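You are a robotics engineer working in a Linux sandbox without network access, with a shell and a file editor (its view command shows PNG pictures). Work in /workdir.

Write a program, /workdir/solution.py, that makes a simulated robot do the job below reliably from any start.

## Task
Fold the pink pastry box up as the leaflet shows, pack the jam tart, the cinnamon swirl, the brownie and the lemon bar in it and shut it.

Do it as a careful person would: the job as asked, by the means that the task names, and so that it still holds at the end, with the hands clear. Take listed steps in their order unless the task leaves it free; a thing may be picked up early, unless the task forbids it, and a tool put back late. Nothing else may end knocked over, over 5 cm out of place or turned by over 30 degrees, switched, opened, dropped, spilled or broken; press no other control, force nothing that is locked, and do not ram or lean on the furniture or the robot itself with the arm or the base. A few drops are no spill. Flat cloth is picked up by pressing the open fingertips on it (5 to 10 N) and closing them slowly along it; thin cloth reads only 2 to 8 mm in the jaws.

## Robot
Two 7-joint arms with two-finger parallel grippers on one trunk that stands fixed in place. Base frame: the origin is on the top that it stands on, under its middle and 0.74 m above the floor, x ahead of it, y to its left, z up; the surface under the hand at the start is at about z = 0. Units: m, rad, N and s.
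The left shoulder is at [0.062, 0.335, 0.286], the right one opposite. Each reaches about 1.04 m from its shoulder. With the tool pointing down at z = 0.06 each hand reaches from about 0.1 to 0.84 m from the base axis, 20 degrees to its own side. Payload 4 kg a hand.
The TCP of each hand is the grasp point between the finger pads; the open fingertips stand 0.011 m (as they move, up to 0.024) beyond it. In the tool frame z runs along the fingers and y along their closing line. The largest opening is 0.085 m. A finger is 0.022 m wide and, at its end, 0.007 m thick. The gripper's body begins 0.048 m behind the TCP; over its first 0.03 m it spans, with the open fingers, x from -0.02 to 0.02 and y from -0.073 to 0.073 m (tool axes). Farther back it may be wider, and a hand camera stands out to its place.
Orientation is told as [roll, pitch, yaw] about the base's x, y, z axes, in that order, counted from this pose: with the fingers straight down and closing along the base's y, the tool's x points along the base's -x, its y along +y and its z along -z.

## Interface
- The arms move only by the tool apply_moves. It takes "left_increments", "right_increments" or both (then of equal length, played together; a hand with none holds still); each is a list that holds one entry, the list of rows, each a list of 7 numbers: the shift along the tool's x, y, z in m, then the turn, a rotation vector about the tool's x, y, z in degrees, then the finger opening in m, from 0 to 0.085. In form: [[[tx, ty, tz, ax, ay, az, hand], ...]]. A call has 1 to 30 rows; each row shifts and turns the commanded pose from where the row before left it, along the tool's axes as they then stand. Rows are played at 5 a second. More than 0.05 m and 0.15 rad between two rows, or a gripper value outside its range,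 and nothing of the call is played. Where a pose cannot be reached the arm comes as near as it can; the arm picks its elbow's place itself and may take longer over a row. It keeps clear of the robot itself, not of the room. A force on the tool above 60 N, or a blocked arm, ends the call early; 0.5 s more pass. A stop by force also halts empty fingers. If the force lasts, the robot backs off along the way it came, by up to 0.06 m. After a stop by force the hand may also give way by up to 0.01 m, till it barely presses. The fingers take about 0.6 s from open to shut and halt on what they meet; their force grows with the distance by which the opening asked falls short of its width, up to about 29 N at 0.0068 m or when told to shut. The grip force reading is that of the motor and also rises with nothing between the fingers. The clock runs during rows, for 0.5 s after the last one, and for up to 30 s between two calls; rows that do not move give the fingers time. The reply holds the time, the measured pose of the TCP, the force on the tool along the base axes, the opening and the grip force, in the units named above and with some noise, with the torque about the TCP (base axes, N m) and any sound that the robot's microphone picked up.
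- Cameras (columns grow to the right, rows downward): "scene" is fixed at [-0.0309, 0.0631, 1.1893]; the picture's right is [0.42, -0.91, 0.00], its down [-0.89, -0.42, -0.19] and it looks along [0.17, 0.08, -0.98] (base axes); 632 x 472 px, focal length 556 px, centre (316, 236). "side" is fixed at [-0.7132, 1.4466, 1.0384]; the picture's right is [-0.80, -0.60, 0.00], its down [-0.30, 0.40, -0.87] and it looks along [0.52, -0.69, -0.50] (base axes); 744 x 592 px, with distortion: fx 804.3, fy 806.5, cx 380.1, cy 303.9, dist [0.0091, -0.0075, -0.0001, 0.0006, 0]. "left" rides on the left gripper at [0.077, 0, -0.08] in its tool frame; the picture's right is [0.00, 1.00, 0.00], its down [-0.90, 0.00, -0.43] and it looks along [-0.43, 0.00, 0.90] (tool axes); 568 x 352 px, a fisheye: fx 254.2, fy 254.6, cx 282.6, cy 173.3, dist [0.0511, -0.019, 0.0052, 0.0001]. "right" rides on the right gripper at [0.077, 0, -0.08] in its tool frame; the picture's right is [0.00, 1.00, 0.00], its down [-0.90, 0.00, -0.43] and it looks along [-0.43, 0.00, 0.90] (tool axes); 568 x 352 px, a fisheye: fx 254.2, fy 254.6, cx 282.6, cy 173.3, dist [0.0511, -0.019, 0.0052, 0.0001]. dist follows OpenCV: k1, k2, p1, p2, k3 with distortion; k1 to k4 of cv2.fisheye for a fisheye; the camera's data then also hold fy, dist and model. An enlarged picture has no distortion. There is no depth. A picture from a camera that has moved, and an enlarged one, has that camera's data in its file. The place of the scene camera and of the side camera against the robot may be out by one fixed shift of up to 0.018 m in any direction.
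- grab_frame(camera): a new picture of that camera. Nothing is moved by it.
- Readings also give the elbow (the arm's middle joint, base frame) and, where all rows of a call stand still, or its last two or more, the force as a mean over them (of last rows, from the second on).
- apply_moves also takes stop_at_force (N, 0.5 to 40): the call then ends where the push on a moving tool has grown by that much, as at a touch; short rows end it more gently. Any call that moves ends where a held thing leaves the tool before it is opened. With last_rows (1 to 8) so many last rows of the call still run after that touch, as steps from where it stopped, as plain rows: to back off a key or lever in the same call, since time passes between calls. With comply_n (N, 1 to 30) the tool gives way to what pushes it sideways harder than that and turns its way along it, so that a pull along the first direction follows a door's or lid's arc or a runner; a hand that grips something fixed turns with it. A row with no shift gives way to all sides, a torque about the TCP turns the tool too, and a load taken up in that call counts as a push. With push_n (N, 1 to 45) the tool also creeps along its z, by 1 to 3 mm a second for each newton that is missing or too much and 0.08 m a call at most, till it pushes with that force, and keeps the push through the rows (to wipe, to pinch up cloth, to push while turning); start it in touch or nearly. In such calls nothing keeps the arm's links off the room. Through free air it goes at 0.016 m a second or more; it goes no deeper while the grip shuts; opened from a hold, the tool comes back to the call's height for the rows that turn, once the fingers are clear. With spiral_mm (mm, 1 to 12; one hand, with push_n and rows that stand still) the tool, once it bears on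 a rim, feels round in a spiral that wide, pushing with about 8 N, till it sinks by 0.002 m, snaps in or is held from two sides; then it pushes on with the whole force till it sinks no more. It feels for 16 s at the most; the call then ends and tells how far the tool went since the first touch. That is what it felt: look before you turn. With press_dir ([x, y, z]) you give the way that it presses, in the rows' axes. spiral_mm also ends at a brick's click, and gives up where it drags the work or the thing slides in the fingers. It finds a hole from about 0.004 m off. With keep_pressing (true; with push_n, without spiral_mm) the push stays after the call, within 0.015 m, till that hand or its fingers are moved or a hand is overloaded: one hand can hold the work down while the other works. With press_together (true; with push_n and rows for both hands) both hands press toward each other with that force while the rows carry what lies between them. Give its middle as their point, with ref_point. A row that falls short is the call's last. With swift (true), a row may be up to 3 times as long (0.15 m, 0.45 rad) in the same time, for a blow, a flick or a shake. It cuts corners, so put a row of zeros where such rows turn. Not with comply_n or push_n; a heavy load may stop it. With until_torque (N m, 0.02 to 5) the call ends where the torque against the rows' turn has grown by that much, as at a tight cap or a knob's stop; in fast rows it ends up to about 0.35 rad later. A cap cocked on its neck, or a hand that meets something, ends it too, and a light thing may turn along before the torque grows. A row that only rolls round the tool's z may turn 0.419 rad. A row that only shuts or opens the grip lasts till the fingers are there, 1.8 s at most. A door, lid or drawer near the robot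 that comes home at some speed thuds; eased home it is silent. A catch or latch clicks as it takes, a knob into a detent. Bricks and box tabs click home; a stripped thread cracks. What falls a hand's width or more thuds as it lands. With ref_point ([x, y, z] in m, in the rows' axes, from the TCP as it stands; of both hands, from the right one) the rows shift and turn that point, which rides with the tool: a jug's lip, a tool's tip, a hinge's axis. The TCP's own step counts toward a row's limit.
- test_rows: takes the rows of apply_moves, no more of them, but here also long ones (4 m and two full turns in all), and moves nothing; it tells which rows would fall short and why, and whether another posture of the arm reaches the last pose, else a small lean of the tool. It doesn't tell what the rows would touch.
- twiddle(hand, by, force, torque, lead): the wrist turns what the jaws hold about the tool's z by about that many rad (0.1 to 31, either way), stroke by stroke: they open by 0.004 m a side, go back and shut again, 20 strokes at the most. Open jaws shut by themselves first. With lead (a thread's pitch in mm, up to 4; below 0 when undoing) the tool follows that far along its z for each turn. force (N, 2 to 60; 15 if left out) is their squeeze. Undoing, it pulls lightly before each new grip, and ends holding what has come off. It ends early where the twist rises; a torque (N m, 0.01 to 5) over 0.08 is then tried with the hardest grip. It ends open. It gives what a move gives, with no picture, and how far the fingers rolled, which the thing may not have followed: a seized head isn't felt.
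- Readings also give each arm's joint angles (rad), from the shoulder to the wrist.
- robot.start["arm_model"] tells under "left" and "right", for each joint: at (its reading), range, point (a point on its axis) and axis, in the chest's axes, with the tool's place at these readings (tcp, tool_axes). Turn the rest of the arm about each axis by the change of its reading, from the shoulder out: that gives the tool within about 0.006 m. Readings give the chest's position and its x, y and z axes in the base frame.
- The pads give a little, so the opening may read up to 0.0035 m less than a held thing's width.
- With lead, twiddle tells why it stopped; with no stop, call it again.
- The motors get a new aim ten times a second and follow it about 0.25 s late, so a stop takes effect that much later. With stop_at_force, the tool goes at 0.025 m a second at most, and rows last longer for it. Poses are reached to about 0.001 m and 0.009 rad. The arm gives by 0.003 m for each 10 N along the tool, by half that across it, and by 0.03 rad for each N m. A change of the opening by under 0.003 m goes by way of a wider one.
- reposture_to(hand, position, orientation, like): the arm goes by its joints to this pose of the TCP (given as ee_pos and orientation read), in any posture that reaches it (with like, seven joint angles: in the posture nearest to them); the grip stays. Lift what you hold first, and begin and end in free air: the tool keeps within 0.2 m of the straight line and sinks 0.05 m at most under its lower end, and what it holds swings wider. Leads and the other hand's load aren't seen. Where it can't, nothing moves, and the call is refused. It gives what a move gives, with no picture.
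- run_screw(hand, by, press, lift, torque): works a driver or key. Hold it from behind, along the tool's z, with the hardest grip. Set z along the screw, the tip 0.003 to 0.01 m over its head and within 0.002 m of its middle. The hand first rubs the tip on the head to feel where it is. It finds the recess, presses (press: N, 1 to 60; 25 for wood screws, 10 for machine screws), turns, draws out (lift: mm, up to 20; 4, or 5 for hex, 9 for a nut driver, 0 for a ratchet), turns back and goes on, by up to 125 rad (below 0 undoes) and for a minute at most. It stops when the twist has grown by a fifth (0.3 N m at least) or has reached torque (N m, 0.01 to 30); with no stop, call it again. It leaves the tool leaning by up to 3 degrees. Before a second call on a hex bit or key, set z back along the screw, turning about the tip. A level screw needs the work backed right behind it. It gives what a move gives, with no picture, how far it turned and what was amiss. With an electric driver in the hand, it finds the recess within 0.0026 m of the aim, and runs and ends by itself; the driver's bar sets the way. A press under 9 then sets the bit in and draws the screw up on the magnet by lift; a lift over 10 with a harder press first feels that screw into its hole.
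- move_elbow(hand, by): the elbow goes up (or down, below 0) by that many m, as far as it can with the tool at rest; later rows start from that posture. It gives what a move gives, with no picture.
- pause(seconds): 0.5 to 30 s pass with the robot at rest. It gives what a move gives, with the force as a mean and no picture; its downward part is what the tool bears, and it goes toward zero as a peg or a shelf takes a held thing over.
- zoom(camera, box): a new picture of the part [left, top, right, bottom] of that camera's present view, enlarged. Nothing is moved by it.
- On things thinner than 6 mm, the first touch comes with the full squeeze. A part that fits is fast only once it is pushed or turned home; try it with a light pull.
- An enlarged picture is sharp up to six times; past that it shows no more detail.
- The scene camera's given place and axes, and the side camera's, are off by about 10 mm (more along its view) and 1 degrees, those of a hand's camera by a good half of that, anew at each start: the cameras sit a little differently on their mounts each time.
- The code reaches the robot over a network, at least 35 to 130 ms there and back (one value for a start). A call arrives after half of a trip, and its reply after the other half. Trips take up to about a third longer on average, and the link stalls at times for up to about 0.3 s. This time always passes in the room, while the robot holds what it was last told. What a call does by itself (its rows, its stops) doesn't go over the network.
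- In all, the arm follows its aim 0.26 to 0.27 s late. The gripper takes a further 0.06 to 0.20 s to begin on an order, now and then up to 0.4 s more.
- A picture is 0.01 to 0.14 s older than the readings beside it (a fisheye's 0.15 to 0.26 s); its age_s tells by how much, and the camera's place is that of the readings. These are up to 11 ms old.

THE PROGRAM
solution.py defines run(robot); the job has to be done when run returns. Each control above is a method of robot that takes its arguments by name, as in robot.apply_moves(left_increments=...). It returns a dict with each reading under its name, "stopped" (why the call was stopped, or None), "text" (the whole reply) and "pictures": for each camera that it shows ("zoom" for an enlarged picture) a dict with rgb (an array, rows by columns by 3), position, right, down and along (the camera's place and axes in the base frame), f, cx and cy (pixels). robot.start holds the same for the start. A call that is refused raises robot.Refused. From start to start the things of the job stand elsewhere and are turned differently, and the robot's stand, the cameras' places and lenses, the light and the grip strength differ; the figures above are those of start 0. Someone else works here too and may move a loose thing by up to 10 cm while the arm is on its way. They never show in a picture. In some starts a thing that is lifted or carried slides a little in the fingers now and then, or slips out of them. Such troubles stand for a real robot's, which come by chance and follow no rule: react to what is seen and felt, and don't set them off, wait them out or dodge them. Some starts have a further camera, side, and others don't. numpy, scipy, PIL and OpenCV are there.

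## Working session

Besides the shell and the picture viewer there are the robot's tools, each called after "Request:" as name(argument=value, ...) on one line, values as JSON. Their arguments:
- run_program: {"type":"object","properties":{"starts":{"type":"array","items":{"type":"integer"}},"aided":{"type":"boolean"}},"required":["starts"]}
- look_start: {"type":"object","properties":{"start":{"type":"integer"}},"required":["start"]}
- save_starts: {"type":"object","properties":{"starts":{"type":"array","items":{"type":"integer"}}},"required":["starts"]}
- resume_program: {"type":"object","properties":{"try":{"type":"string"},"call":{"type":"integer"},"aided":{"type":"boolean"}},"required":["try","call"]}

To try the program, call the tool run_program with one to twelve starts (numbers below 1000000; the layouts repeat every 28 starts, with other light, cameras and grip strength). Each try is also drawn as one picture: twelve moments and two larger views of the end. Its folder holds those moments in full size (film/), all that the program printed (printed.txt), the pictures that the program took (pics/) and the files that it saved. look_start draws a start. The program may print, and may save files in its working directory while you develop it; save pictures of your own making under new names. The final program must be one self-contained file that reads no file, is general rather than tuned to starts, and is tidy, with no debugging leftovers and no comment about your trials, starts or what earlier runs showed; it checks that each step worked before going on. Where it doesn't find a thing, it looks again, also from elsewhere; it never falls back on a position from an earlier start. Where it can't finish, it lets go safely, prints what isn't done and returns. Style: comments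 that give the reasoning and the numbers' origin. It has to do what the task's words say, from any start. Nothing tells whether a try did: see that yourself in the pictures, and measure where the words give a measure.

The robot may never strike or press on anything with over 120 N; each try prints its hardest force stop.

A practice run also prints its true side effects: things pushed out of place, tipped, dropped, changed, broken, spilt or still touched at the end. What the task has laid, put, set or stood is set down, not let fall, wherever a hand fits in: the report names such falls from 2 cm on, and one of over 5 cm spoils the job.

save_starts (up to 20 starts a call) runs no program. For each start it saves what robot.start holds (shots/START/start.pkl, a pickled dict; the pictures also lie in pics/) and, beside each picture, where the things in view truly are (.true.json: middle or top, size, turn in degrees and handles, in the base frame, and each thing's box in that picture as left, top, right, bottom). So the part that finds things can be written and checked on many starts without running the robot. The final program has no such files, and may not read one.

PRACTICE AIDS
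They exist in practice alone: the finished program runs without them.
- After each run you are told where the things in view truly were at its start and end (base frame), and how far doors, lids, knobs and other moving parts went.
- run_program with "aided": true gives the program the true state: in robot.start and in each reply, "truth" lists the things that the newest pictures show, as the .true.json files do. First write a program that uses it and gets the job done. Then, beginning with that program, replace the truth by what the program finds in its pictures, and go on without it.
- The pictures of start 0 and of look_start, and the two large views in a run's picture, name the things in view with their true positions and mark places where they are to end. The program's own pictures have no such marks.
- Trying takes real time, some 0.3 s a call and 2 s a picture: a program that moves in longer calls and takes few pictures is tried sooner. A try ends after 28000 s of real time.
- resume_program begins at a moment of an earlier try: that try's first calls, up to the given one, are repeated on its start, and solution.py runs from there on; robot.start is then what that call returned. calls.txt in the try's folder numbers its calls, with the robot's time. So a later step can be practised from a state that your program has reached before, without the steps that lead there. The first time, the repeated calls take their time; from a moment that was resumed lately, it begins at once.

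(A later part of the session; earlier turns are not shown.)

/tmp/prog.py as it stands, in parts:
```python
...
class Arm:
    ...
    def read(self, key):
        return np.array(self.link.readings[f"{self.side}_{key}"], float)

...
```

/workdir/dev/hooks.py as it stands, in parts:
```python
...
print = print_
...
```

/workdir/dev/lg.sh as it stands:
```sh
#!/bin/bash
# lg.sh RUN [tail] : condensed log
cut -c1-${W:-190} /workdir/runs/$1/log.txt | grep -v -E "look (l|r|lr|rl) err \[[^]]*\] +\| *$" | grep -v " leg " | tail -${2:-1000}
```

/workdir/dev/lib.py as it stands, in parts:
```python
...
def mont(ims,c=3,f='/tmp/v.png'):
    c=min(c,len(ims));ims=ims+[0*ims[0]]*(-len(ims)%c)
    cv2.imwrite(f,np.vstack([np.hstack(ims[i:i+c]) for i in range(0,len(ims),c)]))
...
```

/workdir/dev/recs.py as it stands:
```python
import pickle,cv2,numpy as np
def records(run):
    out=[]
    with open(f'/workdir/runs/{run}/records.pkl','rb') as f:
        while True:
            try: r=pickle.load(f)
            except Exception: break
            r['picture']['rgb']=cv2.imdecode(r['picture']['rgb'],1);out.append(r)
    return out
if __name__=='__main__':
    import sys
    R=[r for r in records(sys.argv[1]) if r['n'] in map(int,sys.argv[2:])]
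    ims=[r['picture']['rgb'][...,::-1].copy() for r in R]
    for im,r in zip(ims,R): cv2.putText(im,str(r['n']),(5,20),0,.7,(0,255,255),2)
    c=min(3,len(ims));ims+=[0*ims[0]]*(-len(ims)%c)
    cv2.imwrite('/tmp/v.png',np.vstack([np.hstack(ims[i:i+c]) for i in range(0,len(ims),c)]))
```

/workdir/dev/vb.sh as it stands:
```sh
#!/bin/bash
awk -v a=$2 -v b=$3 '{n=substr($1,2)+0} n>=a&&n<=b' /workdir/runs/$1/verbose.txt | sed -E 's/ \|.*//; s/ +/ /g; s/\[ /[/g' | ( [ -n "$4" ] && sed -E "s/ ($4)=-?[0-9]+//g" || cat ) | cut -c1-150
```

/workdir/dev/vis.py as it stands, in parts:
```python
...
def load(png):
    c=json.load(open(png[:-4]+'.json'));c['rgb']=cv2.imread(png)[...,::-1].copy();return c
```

View /tmp/v.png

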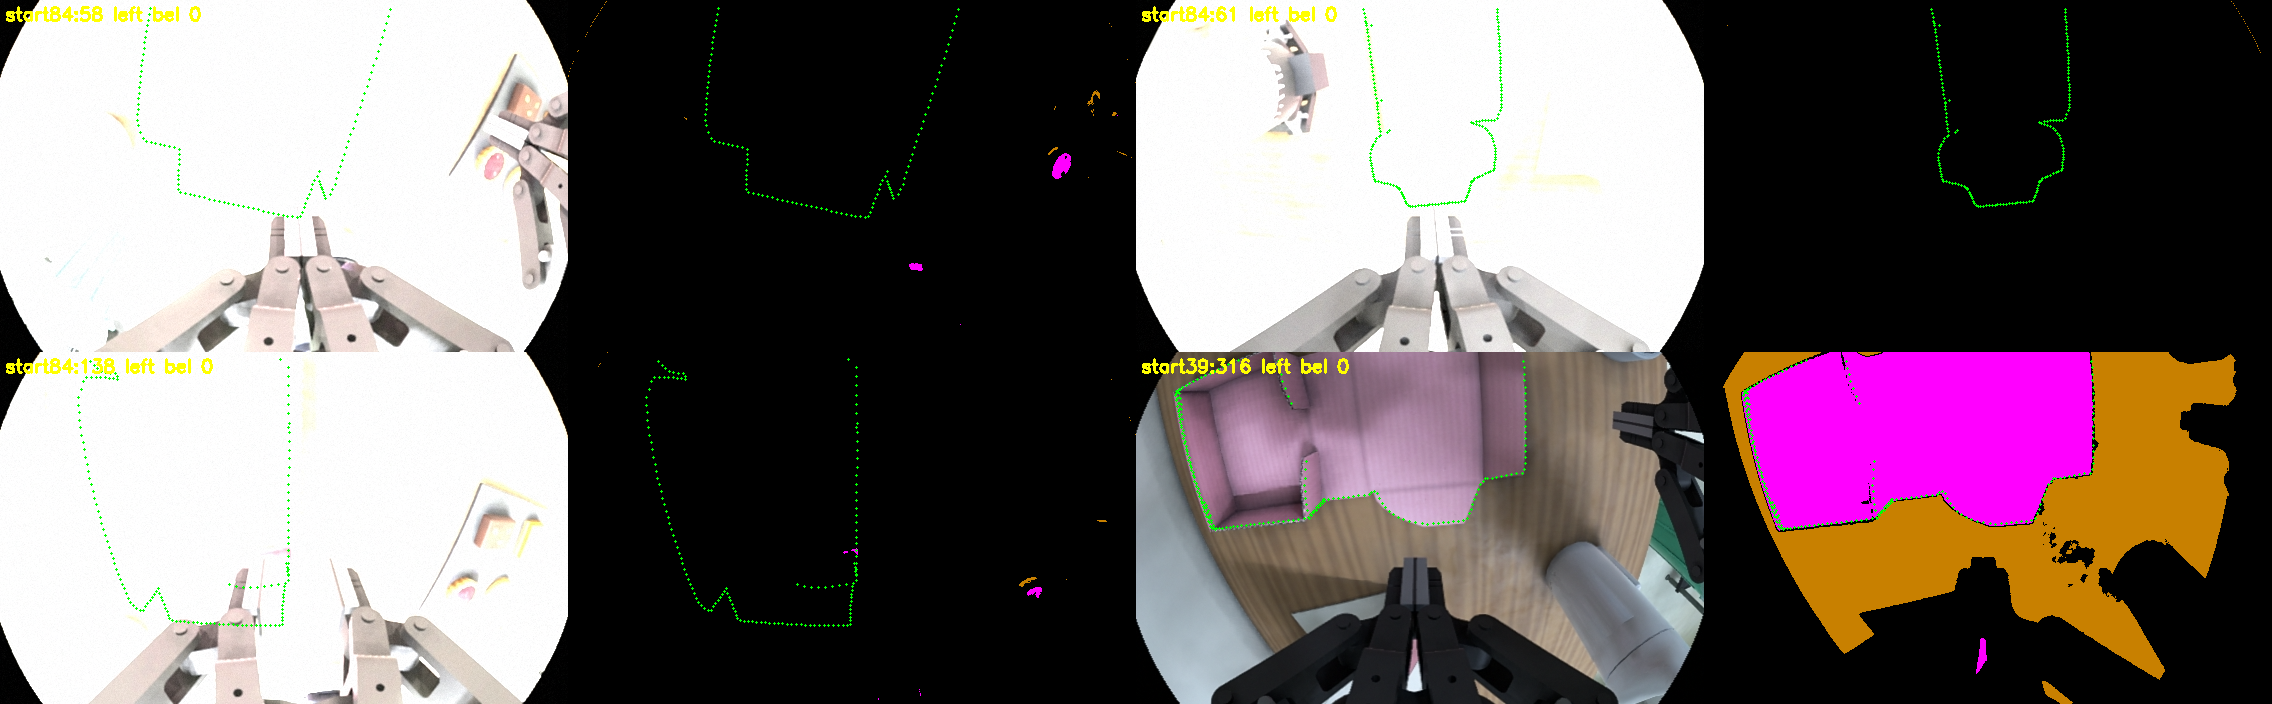

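```bash
cd /workdir; cat > /tmp/t.py <<'EOF'
exec(open('/workdir/dev/lib.py').read())
for run in sorted(glob.glob('runs/04[79]_*')):
    d={'left':[],'right':[]}
    for r in records(run[5:]):
        im=r['picture']['rgb'][20:200,120:450]; d[r['side']].append((np.median(im[...,1]),(im.max(-1)>=250).mean()))
    print(run[5:],*[f"{s[0]} first {d[s][0][0]:.0f} med {np.median([x[0] for x in d[s]]):.0f} rng {min(x[0] for x in d[s]):.0f}-{max(x[0] for x in d[s]):.0f} sat {np.mean([x[1] for x in d[s]]):.2f} |" for s in d])
ims=[]
for r in records('049_start84'):
    if r['side']=='left' and len(ims)<2 or r['side']=='right' and len(ims)==2: ims.append(r['picture']['rgb'][...,::-1].copy())
mont(ims,3)
EOF
python3 /tmp/t.py; ls runs/049_start84/pics | head -8; cat runs/049_start84/pics/$(ls runs/049_start84/pics | grep left.json | head -1) | tr -d ' \n' | cut -c1-600
```

```text
047_start30 l first 105 med 110 rng 95-140 sat 0.01 | r first 134 med 120 rng 55-163 sat 0.07 |
047_start32 l first 102 med 98 rng 63-130 sat 0.00 | r first 90 med 95 rng 75-134 sat 0.00 |
047_start35 l first 106 med 97 rng 68-147 sat 0.00 | r first 86 med 94 rng 45-132 sat 0.00 |
047_start36 l first 114 med 116 rng 96-136 sat 0.00 | r first 92 med 103 rng 71-141 sat 0.00 |
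047_start41 l first 105 med 99 rng 79-134 sat 0.00 | r first 95 med 92 rng 36-112 sat 0.00 |
047_start47 l first 116 med 108 rng 73-138 sat 0.00 | r first 114 med 112 rng 64-140 sat 0.02 |
049_start31 l first 102 med 106 rng 55-148 sat 0.00 | r first 91 med 106 rng 52-163 sat 0.01 |
049_start33 l first 129 med 100 rng 70-135 sat 0.00 | r first 98 med 113 rng 55-169 sat 0.01 |
049_start38 l first 121 med 109 rng 63-131 sat 0.00 | r first 106 med 109 rng 91-157 sat 0.02 |
049_start39 l first 108 med 115 rng 90-157 sat 0.00 | r first 107 med 107 rng 53-138 sat 0.00 |
049_start57 l first 116 med 122 rng 89-184 sat 0.06 | r first 117 med 106 rng 62-175 sat 0.01 |
049_start58 l first 98 med 96 rng 72-124 sat 0.00 | r first 124 med 93 rng 68-144 sat 0.00 |
049_start64 l first 124 med 118 rng 79-153 sat 0.02 | r first 84 med 97 rng 69-150 sat 0.00 |
049_start84 l first 255 med 255 rng 255-255 sat 0.96 | r first 94 med 119 rng 94-164 sat 0.05 |
000_left.json
000_left.png
000_right.json
000_right.png
000_scene.json
000_scene.png
000_side.json
000_side.png
{"position":[0.2999,-0.0101,0.3311],"right":[-0.0006,1.0,0.0013],"down":[0.9031,-0.0,0.4294],"along":[0.4294,0.0015,-0.9031],"f":254.2,"cx":282.6,"cy":173.3,"fy":254.6,"dist":[0.0511,-0.019,0.0052,0.0001],"model":"fisheye","age_s":0.231}
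```

Request:
look_start(start=84)

```text
clock: 0.0
left_ee_pos: [0.376, -0.0108, 0.2519]
left_orientation: [0.0, 0.0, 0.0]
left_force: [0.7, 0.0, 0.8]
left_ft_torque: [0.0, 0.02, -0.02]
left_gripper_width: 0.0853
left_gripper_force: 0.0
left_joint angles: [0.918, 0.414, 0.147, 1.515, -0.063, 1.216, 2.379]
left_elbow: [0.1712, 0.201, 0.6717]
right_ee_pos: [0.3797, -0.3888, 0.3191]
right_orientation: [0.0, 0.0, 0.0]
right_force: [-0.2, -0.3, -0.7]
right_ft_torque: [-0.03, 0.01, 0.01]
right_gripper_width: 0.0855
right_gripper_force: 0.1
right_joint angles: [1.864, -0.764, 1.175, 1.796, 0.696, 1.67, 2.405]
right_elbow: [0.1499, -0.601, 0.5956]
chest position: [-0.0001, 0.0001, 0.2861]
chest axes: [[1.0, -0.0004, 0.0], [0.0004, 1.0, 0.0], [0.0, 0.0, 1.0]]
pictures: runs/050_start84/pics/000_scene.png, runs/050_start84/pics/000_right.png, runs/050_start84/pics/000_left.png, runs/050_start84/pics/000_side.png
```

```bash
cd /workdir; python3 - <<'EOF'
import cv2,numpy as np
ims=[cv2.imread(f) for f in ('runs/050_start84/pics/000_left.png','runs/049_start84/pics/000_left.png','runs/050_start84/pics/000_right.png','runs/050_start84/pics/000_scene.png')]
ims=[cv2.resize(i,(int(i.shape[1]*250/i.shape[0]),250)) for i in ims]
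cv2.imwrite('/tmp/v.png',np.hstack(ims))
EOF
```

```text
(no output)
```

View /tmp/v.png

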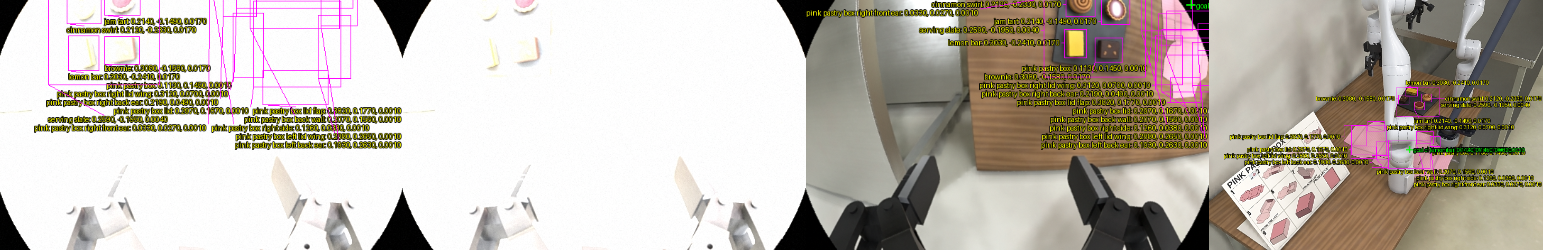

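Request:
save_starts(starts=[2000,2001,2002,2003,2004,2005,2006,2007,2008,2009,2010,2011,2012,2013,2014,2015,2016,2017,2018,2019])

```text
shots/2000: start.pkl, pics/000_scene.true.json, pics/000_right.true.json, pics/000_left.true.json, pics/000_side.true.json
shots/2001: start.pkl, pics/000_scene.true.json, pics/000_right.true.json, pics/000_left.true.json, pics/000_side.true.json
shots/2002: start.pkl, pics/000_scene.true.json, pics/000_right.true.json, pics/000_left.true.json, pics/000_side.true.json
shots/2003: start.pkl, pics/000_scene.true.json, pics/000_right.true.json, pics/000_left.true.json, pics/000_side.true.json
shots/2004: start.pkl, pics/000_scene.true.json, pics/000_right.true.json, pics/000_left.true.json, pics/000_side.true.json
shots/2005: start.pkl, pics/000_scene.true.json, pics/000_right.true.json, pics/000_left.true.json, pics/000_side.true.json
shots/2006: start.pkl, pics/000_scene.true.json, pics/000_right.true.json, pics/000_left.true.json, pics/000_side.true.json
shots/2007: start.pkl, pics/000_scene.true.json, pics/000_right.true.json, pics/000_left.true.json, pics/000_side.true.json
shots/2008: start.pkl, pics/000_scene.true.json, pics/000_right.true.json, pics/000_left.true.json, pics/000_side.true.json
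shots/2009: start.pkl, pics/000_scene.true.json, pics/000_right.true.json, pics/000_left.true.json, pics/000_side.true.json
shots/2010: start.pkl, pics/000_scene.true.json, pics/000_right.true.json, pics/000_left.true.json, pics/000_side.true.json
shots/2011: start.pkl, pics/000_scene.true.json, pics/000_right.true.json, pics/000_left.true.json, pics/000_side.true.json
shots/2012: start.pkl, pics/000_scene.true.json, pics/000_right.true.json, pics/000_left.true.json, pics/000_side.true.json
shots/2013: start.pkl, pics/000_scene.true.json, pics/000_right.true.json, pics/000_left.true.json, pics/000_side.true.json
shots/2014: start.pkl, pics/000_scene.true.json, pics/000_right.true.json, pics/000_left.true.json, pics/000_side.true.json
shots/2015: start.pkl, pics/000_scene.true.json, pics/000_right.true.json, pics/000_left.true.json, pics/000_side.true.json
shots/2016: start.pkl, pics/000_scene.true.json, pics/000_right.true.json, pics/000_left.true.json, pics/000_side.true.json
shots/2017: start.pkl, pics/000_scene.true.json, pics/000_right.true.json, pics/000_left.true.json, pics/000_side.true.json
shots/2018: start.pkl, pics/000_scene.true.json, pics/000_right.true.json, pics/000_left.true.json, pics/000_side.true.json
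shots/2019: start.pkl, pics/000_scene.true.json, pics/000_right.true.json, pics/000_left.true.json, pics/000_side.true.json
```

Request:
save_starts(starts=[2020,2021,2022,2023,2024,2025,2026,2027,2028,2029,2030,2031,2032,2033,2034,2035,2036,2037,2038,2039])

```text
shots/2020: start.pkl, pics/000_scene.true.json, pics/000_right.true.json, pics/000_left.true.json, pics/000_side.true.json
shots/2021: start.pkl, pics/000_scene.true.json, pics/000_right.true.json, pics/000_left.true.json, pics/000_side.true.json
shots/2022: start.pkl, pics/000_scene.true.json, pics/000_right.true.json, pics/000_left.true.json, pics/000_side.true.json
shots/2023: start.pkl, pics/000_scene.true.json, pics/000_right.true.json, pics/000_left.true.json, pics/000_side.true.json
shots/2024: start.pkl, pics/000_scene.true.json, pics/000_right.true.json, pics/000_left.true.json, pics/000_side.true.json
shots/2025: start.pkl, pics/000_scene.true.json, pics/000_right.true.json, pics/000_left.true.json, pics/000_side.true.json
shots/2026: start.pkl, pics/000_scene.true.json, pics/000_right.true.json, pics/000_left.true.json, pics/000_side.true.json
shots/2027: start.pkl, pics/000_scene.true.json, pics/000_right.true.json, pics/000_left.true.json, pics/000_side.true.json
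shots/2028: start.pkl, pics/000_scene.true.json, pics/000_right.true.json, pics/000_left.true.json, pics/000_side.true.json
shots/2029: start.pkl, pics/000_scene.true.json, pics/000_right.true.json, pics/000_left.true.json, pics/000_side.true.json
shots/2030: start.pkl, pics/000_scene.true.json, pics/000_right.true.json, pics/000_left.true.json, pics/000_side.true.json
shots/2031: start.pkl, pics/000_scene.true.json, pics/000_right.true.json, pics/000_left.true.json, pics/000_side.true.json
shots/2032: start.pkl, pics/000_scene.true.json, pics/000_right.true.json, pics/000_left.true.json, pics/000_side.true.json
shots/2033: start.pkl, pics/000_scene.true.json, pics/000_right.true.json, pics/000_left.true.json, pics/000_side.true.json
shots/2034: start.pkl, pics/000_scene.true.json, pics/000_right.true.json, pics/000_left.true.json, pics/000_side.true.json
shots/2035: start.pkl, pics/000_scene.true.json, pics/000_right.true.json, pics/000_left.true.json, pics/000_side.true.json
shots/2036: start.pkl, pics/000_scene.true.json, pics/000_right.true.json, pics/000_left.true.json, pics/000_side.true.json
shots/2037: start.pkl, pics/000_scene.true.json, pics/000_right.true.json, pics/000_left.true.json, pics/000_side.true.json
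shots/2038: start.pkl, pics/000_scene.true.json, pics/000_right.true.json, pics/000_left.true.json, pics/000_side.true.json
shots/2039: start.pkl, pics/000_scene.true.json, pics/000_right.true.json, pics/000_left.true.json, pics/000_side.true.json
```

```bash
cd /workdir; python3 - <<'EOF'
import pickle,glob,numpy as np,cv2
rows=[]
for f in glob.glob('shots/*/start.pkl'):
    s=pickle.load(open(f,'rb'))
    for side in('left','right'):
        im=s['pictures'][side]['rgb'];c=im[10:230,90:480]
        rows.append((np.median(c[...,1]),(c.max(-1)>=250).mean(),f.split('/')[1],side,im))
rows.sort(key=lambda r:r[0])
print(len(rows),[(int(r[0]),r[2],r[3][0]) for r in rows[:5]],[(int(r[0]),round(r[1],2),r[2],r[3][0]) for r in rows[-8:]])
sat=sorted(rows,key=lambda r:-r[1])[:4]
print([(round(r[1],2),r[2],r[3][0]) for r in sat])
ims=[cv2.resize(r[4][...,::-1],(284,176)) for r in rows[:4]+sat]
cv2.imwrite('/tmp/v.png',np.vstack([np.hstack(ims[:4]),np.hstack(ims[4:])]))
EOF
```

```text
152 [(74, '2019', 'l'), (77, '2031', 'r'), (77, '2013', 'r'), (78, '2018', 'r'), (82, '2002', 'r')] [(140, np.float64(0.0), '13', 'l'), (144, np.float64(0.01), '2014', 'r'), (146, np.float64(0.07), '23', 'l'), (150, np.float64(0.01), '22', 'r'), (151, np.float64(0.21), '2030', 'l'), (152, np.float64(0.0), '2018', 'l'), (155, np.float64(0.25), '8', 'l'), (166, np.float64(0.16), '16', 'l')]
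[(np.float64(0.25), '8', 'l'), (np.float64(0.23), '2024', 'l'), (np.float64(0.21), '2030', 'l'), (np.float64(0.2), '56', 'l')]
```

View /tmp/v.png

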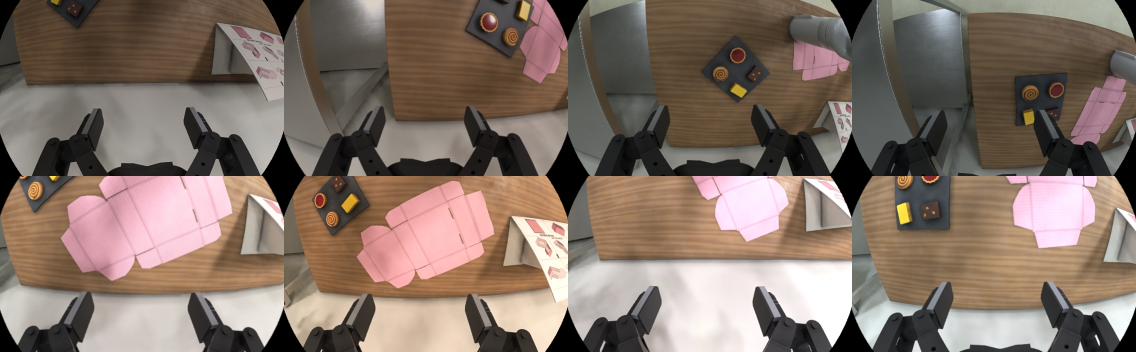

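```bash
cd /workdir; dev/lg.sh 049_start38 | grep -v -E "TXT|locate" | sed -n 8,24p | cut -c1-160; dev/vb.sh 049_start38 128 138 '[A-Za-z]+'; dev/vb.sh 049_start38 183 234 '[RL](s|fe|be)' | grep -v " r \[" | head -42
```

```text
[157 #65] choose right side r [180.   0.] hold [-47.   0.   0.  12.] [ 332.5  124.8 -167.8] -> stay (0.0s)
[227 #95]   INSPECT l err [2.1 0.7 0.2] | Rs=84 Ls=86 | 
[227 #95] == fold in the front ears real 569
[227 #95] choose right front ear l [  0. -12.] hold [-25.  50. 270.   0.] [ 333.1  124.9 -167.8] -> [ 373.1  -75.1 -177.8] (3.3s)
[251 #105] choose right front ear l [  0. -12.] hold [-25.  50. 270.   0.] [ 373.9  -73.8 -177.2] -> stay (0.3s)
[308 #128]   INSPECT l err [1.  1.3 0.3] | Rs=85 Ls=85 Rfe=86 | 
[308 #128] choose left front ear l [180. -12.] hold [ 41.5  53.5 315.   12. ] [ 374.   -75.3 -177.7] -> [ 294.   -75.3 -147.7] (3.2s)
[331 #137]    MOVED jam tart [ 176. -207.   17.] -> [ 162. -217.   17.] 88.0 0
[331 #137]    MOVED cinnamon swirl [ 175. -123.   17.] -> [ 160. -133.   17.] 128.0 0
[331 #137]    MOVED brownie [  82. -201.   17.] -> [  68. -213.   17.] 96.0 0
[331 #137]    MOVED lemon bar [  84. -118.   17.] -> [  68. -130.   17.] 8.0 0
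[334 #140] choose left front ear l [180. -12.] hold [ 25.  50. 270.   0.] [ 295.4  -72.1 -148.1] -> stay (0.3s)
[395 #163]   INSPECT l err [ 0.9 -0.3  0. ] | Rs=85 Ls=86 Rfe=86 Lfe=84 | 
[395 #163] == raise the front wall real 944
[395 #163] choose front wall l [270.   0.] hold [  0.  60. 270.  12.] [ 295.1  -71.2 -148. ] -> stay (2.7s)
[476 #194]   INSPECT l err [-0.2  1.   0.3] | Rs=84 Ls=84 Rfe=86 Lfe=84 F=51 T=30 I=24 | T+20 I-18
[476 #194] == lock the inner wall real 1138
#129 315 travel r [88.2 376.8 352.9] F [-0.9 0.1 1.1] g 0.0/30 
#130 318 park r [88.3 376.8 352.8] F [0. 0.4 0.7] g 0.0/30 
#131 322 travel l [-80.8 3.9 127. ] F [-0.5 -0.4 0. ] g 30.3/0 
#132 323 carry l [-80.9 3.9 127.1] F [0.2 0.2 -1.2] g 30.3/0 
#134 324 descend l [-79.7 -1.1 72.4] F [0.4 -0.4 0.4] g 30.3/0 
#135 327 descend l [-80.4 0.8 22.5] F [-0.1 -0.5 0. ] g 30.3/0 
#136 328 carry l [-81.4 0.8 22.4] F [-0.3 0. 1. ] g 2.3/35 
#137 331 carry l [-81.3 1.5 22.3] F [-3.1 0. 2.3] g 2.3/36 
#138 332 carry l [-78.6 1.5 22.4] F [-0.4 -0.1 0.1] g 29.9/0 
#183 432 move l [0.6 -194.5 47.6] F [0.5 -0.2 -0.2] g 0.1/31 T=6 I=9 
#184 433 move l [2.7 -195.7 0.8] F [0.3 -0.3 0.8] g 0.1/31 
#185 442 move l [3.7 -56.3 58. ] F [-1. 0.6 4.8] g 0.1/32 F=78 T=56 I=46 
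#186 450 fold l [3.7 -56.9 57.7] F [-1.5 0.5 4.5] g 0.1/32 F=77 T=57 I=46 
#187 460 move l [2.9 -90.3 33.2] F [-0.1 -1.6 -0.4] g 0.1/32 F=78 T=31 I=24 
#188 461 move l [2.2 -77.9 35.9] F [0.3 -3.6 0.4] g 0.1/32 T=30 I=24 
#189 470 fold l [2. -77.7 35.9] F [-0.7 -3.4 1. ] g 0.1/32 
#190 471 move l [3.7 -145.2 36.7] F [-0.2 0. 0.4] g 0.1/31 F=51 T=30 I=24 
#191 473 rise l [2.1 -142. 132.8] F [-0. -0.4 0.3] g 0.1/31 
#193 476 travel l [-2. -132.1 164.6] F [-0.2 -0.5 0.3] g 0.1/31 
#197 484 travel l [1.2 -161.3 139.2] F [-0.9 -1.6 0.8] g 59.7/0 
#206 494 descend l [-1.6 -166.2 79.5] F [-0.4 -0. 0.3] g 59.7/0 
#207 495 descend l [1.4 -163.3 65.7] F [-0.1 0.2 -0.2] g 59.7/0 
#208 497 move l [1.3 -119.1 75.3] F [1.3 0.1 0.3] g 59.7/0 F=61 T=33 I=26 
#209 499 move l [1.3 -83.5 77.9] F [0.3 -1.8 0.5] g 59.7/0 F=83 T=35 I=26 
#210 501 move l [1.4 -72. 68.4] F [-0.2 0.5 0.6] g 65.9/0 F=88 T=44 I=34 
#211 502 move l [1.7 -68.8 54.3] F [0.4 -0.7 3.4] g 65.9/1 T=52 I=47 
#212 504 move l [1.5 -63.4 45.1] F [0.7 -0.3 2. ] g 64.3/0 T=59 I=53 
#213 505 move l [0.5 -50.3 42.8] F [0.6 0.1 1.4] g 36.5/1 T=61 I=56 
#214 506 move l [1.1 -50.6 28.9] F [0.4 -1.6 3.7] g 34.1/2 T=66 I=69 
#215 508 move l [1.6 -54.2 21.3] F [1. 0.8 0.6] g 30.7/0 F=88 T=68 I=79 STOP
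#216 508 move l [0.2 -55.2 17.9] F [0.9 -1. 1.9] g 26.2/2 T=70 I=82 
#217 510 move l [-0.2 -57.9 18.4] F [-0.1 -0.5 -0.1] g 20.9/2 T=68 
#218 513 move l [0.4 -65. 18.1] F [-1.1 -1.1 2.4] g 6.5/7 T=70 I=110 
#219 514 move l [0.9 -65.2 15.8] F [-0.3 -1.7 7.6] g 6.5/6 
#220 516 move l [1.3 -58.6 9.4] F [-0.5 0.4 0.1] g 21.0/1 T=62 I=101 
#221 518 move l [-0.2 -58. 17.4] F [0.6 0.2 -1. ] g 21.0/1 T=60 I=100 
#222 521 move l [-0.4 -64.5 18.1] F [-1.5 2.1 0. ] g 6.5/6 T=65 I=115 
#223 522 move l [-0.2 -64.4 15.9] F [-2. 1.2 3.6] g 6.5/6 T=65 I=115 
#224 524 move l [0.7 -58.3 10.8] F [1.3 0.7 -0.5] g 21.2/0 T=59 I=103 
#225 526 move l [-0.9 -57.4 17.9] F [1. -1.3 0.8] g 21.2/1 T=57 I=102 
#226 528 move l [-0.6 -64.7 17.6] F [-1.6 2.1 -0.6] g 6.4/7 T=63 I=117 
#227 530 move l [-1.2 -64.9 16.3] F [-4.6 -0.6 5.1] g 6.4/7 T=63 I=117 
#228 532 move l [0.3 -58.4 10. ] F [0.4 1.4 0.5] g 20.4/0 T=59 I=105 
#229 534 move l [2.2 -62.6 68.7] F [-0.4 -0. -0.2] g 19.8/0 F=52 T=39 I=69 
#230 535 perform l [2.2 -62.5 68.5] F [0.7 0.4 0.4] g 0.1/33 
#231 537 perform l [0.2 -62. 60.9] F [-0.1 0.4 0.4] g 0.1/33 F=51 T=40 I=73 STOP
#232 538 perform l [0.7 -60.8 56. ] F [0.1 -2.2 14.8] g 0.1/32 F=51 T=41 I=77 
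#233 540 move l [-0.3 -65.4 58.4] F [-0.3 0.2 0.4] g 20.8/0 F=56 T=41 I=75 
#234 542 move l [-0.2 -60.6 56.6] F [-0.3 -0.5 2. ] g 20.8/0 F=60 T=38 I=78 STOP
```

```bash
cd /workdir; grep -h "survey \[" runs/049_start*/log.txt | cut -c1-70; dev/vb.sh 049_start38 178 183 '[RL](s|fe|be)';  dev/lg.sh 049_start31 | awk '/slipped/{f=1} f' | cut -c1-150; dev/lg.sh 049_start64 | awk '/slipped/{f=1} f' | cut -c1-150; dev/vb.sh 049_start31 506 510 '[A-Za-z]+'; dev/vb.sh 049_start64 453 457 '[A-Za-z]+';dev/vb.sh 049_start64 470 480 '[A-Za-z]+'; dev/lg.sh 049_start57 | grep -B2 -A3 FAILED | cut -c1-150
```

```text
[30 #15] survey [120.1 169.8  -2. ] slate [ 315 -235   48] [array([ 38
[29 #15] survey [151.   86.7 -95.8] slate [ 270 -340   99] [array([ 31
[30 #16] survey [ 135.4  157.9 -126.9] slate [ 125 -165   87] [array([
[34 #17] survey [246.4 163.8  44.4] slate [ 280 -210   24] [array([ 22
[30 #15] survey [ 116.1 -159.5   33.5] slate [ 210 -610  171] [None, a
[28 #15] survey [ 301.6 -317.1  -96.7] slate [ 210 -650   93] [array([
[38 #17] survey [ 383.8  121.1 -154.1] slate [ 250 -215   30] [array([
[40 #18] survey [112.3 149.2 -82.9] slate [ 255 -190   87] [None, arra
#178 421 lift_edge l [1.5 -189.7 -0.1] F [-0.4 0.1 0.4] g 0.1/32 STOP
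#179 422 perform l [1.4 -189.5 -0.1] F [2.3 -5.3 4.5] g 0.1/32 
#180 424 lift_edge l [2.4 -188.4 12.7] F [-0.6 -4.2 0.9] g 0.1/32 F=3 T=4 I=3 
#181 428 lift_edge l [2.2 -182.1 30.5] F [0.2 -5.3 1.7] g 0.1/32 F=3 T=14 I=13 
#182 430 lift_edge l [1.9 -166.7 45.3] F [0.5 -3.7 2.2] g 0.1/32 T=25 I=30 
#183 432 move l [0.6 -194.5 47.6] F [0.5 -0.2 -0.2] g 0.1/31 T=6 I=9 
[1179 #509] PRINT While trying to pack the pastries: the pastry has slipped out of the left hand.
[1192 #515]   locate jam tart True err [ 0. -3.  0.] true [ 353. -111. -114.] 0.009 0
[1192 #515] choose take [ 353.  -114.    37.5    0.     0.    51. ] l [43.  0.] hold None [540.5  -9.4  85.9] -> stay (0.0s)
[1195 #517]   locate jam tart True err [-1. -1.  0.] true [ 353. -111. -114.] 0.009 0
[1212 #524]   look l FAILED bel [38] err [ -89.5  218.7 -119.1]  | B+42 L+13 Lw+48
[1212 #524] PRINT While trying to pack the pastries: the box is not as it was.
[1238 #535]   look l FAILED bel [103] err [ 3.6 -0.4 -3.1]  | B+15
[1238 #535]   look-search l FAILED bel [103] err [ 3.6 -0.4 -3.1]  | B+15
[1244 #537]   look l FAILED bel [46] err [ 3.6 -0.4 -3.1]  | B+15
[1244 #537]   look-search l err [-0.1 -3.3  0.4]  | B+8
[1250 #539]   locate jam tart True err [ 1. -2.  0.] true [ 356. -115. -117.] 0.009 0
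[1250 #539] choose take [ 357.  -117.    37.5    0.     0.    51. ] l [43.  0.] hold None [543.3 -13.2  89.4] -> stay (0.0s)
[1253 #541]   locate jam tart True err [-1. -1.  0.] true [ 356. -115. -117.] 0.009 0
[1258 #545] PRINT While trying to pack the pastries: the jam tart is not between the fingers.
[1261 #547] PRINT Not done: pack the pastries; shut the lid.
[1264 #549] END real 2515
[1264 #549] Rbe=81 Lbe=82 Rw=88 Lw=81 Fl=66 {'brownie': ([1.0, -40.0, 11.0], 0), 'lemon bar': ([53.0, -44.0, 11.0], 0), 'cinnamon swirl': ([55.0, -2.0
[1072 #456] PRINT While trying to pack the pastries: the pastry has slipped out of the left hand.
[1084 #462]   locate lemon bar True err [ 0. -1.  7.] true [265. -79. -19.] 0.014 9
[1084 #462] choose take [265.  -80.   39.8 168.    0.   34. ] l [-15.   0.] hold None [ 289.6   71.3 -113.4] -> stay (0.0s)
[1088 #464]   locate lemon bar True err [1. 0. 4.] true [265. -79. -19.] 0.014 9
[1110 #477] PRINT While trying to pack the pastries: the pastry has landed on something.
[1138 #493]   locate lemon bar True err [-1.  1. -1.] true [272. -75. -17.] 0.014 18
[1138 #493] choose take [271.  -74.   39.8 162.    0.   34. ] l [-15.   0.] hold None [ 289.6   70.9 -113.4] -> stay (0.0s)
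[1143 #495]   locate lemon bar True err [ 2. -1.  2.] true [272. -75. -17.] 0.014 18
[1152 #499] PRINT While trying to pack the pastries: the lemon bar is not between the fingers.
[1154 #501] PRINT Not done: pack the pastries; shut the lid.
[1157 #503] END real 2420
[1157 #503] Rbe=82 Lbe=81 B=14 L=4 Rw=87 Fl=69 {'brownie': ([-42.0, -14.0, 11.0], 0), 'lemon bar': ([140.0, 39.0, 14.0], 17), 'cinnamon swirl': ([273.
#506 1173 pick l [-178.4 212.2 18. ] F [-0.7 0.8 -0.1] g 50.3/8 
#507 1175 pick l [-178.4 212.2 18. ] F [0.2 1.2 -0.3] g 50.3/9 
#508 1176 rise l [-180.3 213.3 138. ] F [-0.2 -0.2 -0.9] g 50.3/8 
#509 1179 travel l [-73.8 121.5 133.8] F [1.7 -0.7 -0.5] g 47.2/0 STOP
#510 1180 rise r [-461.3 206.5 357.3] F [-0.7 -0.5 0. ] g 0.0/21 
#453 1066 pick l [214.2 64. 16.1] F [0.4 -0.5 0.4] g 33.1/11 
#454 1068 pick l [214.2 63.9 16.1] F [0.1 -0.5 0.8] g 33.1/11 
#455 1069 rise l [213.1 63.8 134.8] F [0.8 -1.2 -0.7] g 33.1/11 
#456 1072 travel l [98.4 17.8 135.7] F [0.2 0.8 0. ] g 29.3/0 STOP
#457 1073 rise r [478.6 215.5 360.3] F [-0.6 -0.4 0.9] g 30.1/0 
#470 1100 travel l [14.7 -17.3 132.9] F [0.5 0.6 -0.4] g 34.1/15 
#472 1102 set_down l [15.6 -15.3 71.5] F [0.2 0.3 -0.4] g 34.1/14 
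#473 1104 set_down l [13.3 -17.7 38. ] F [0.5 -0.8 -1. ] g 34.1/15 
#474 1106 set_down l [13. -17.1 26.6] F [0.1 -0.3 -0.4] g 33.1/13 STOP
#475 1108 set_down l [13.4 -17.4 25.9] F [-0.8 -0.5 0.5] g 33.1/13 STOP
#476 1109 set_down l [13.6 -17.4 25.7] F [0.4 0.1 1.3] g 33.1/12 STOP
#477 1110 set_down l [13.2 -18. 25.7] F [-0.3 -0.1 0.3] g 33.1/12 STOP
#478 1112 rise l [16.1 -18.2 132.7] F [-0.3 -0. -0.5] g 33.1/12 
#479 1114 travel l [143.8 33.6 134.3] F [-0.6 0.1 0.2] g 33.1/13 
#480 1116 set_down l [147.7 34.1 73.8] F [-0.8 0.6 -0.7] g 33.1/12 
[1117 #479]   locate brownie True err [ 0.  9. 12.] true [ 249. -656.  180.] 0.017 0
[1117 #479] choose take [ 249.  -647.    39.1   12.     0.    40. ] r [165.   0.] hold None [ 297.8 -311.2   -5.6] -> [ 437.8 -311.2   -5.6] (4.0s)
[1124 #481]   look r FAILED err [ 0.7  0.9 -0.6]  | 
[1124 #481] PRINT While trying to pack the pastries: the box is not as it was.
[1130 #485] choose take [ 249.  -647.    39.1   12.     0.    40. ] r [165.   0.] hold None [ 297.3 -312.5   -5.3] -> [ 437.3 -312.5   -5.3] (3.7s)
[1147 #494] choose take [ 249.  -647.    39.1   12.     0.    40. ] r [165.   0.] hold None [ 436.5 -312.7   -5.3] -> stay (0.0s)
```

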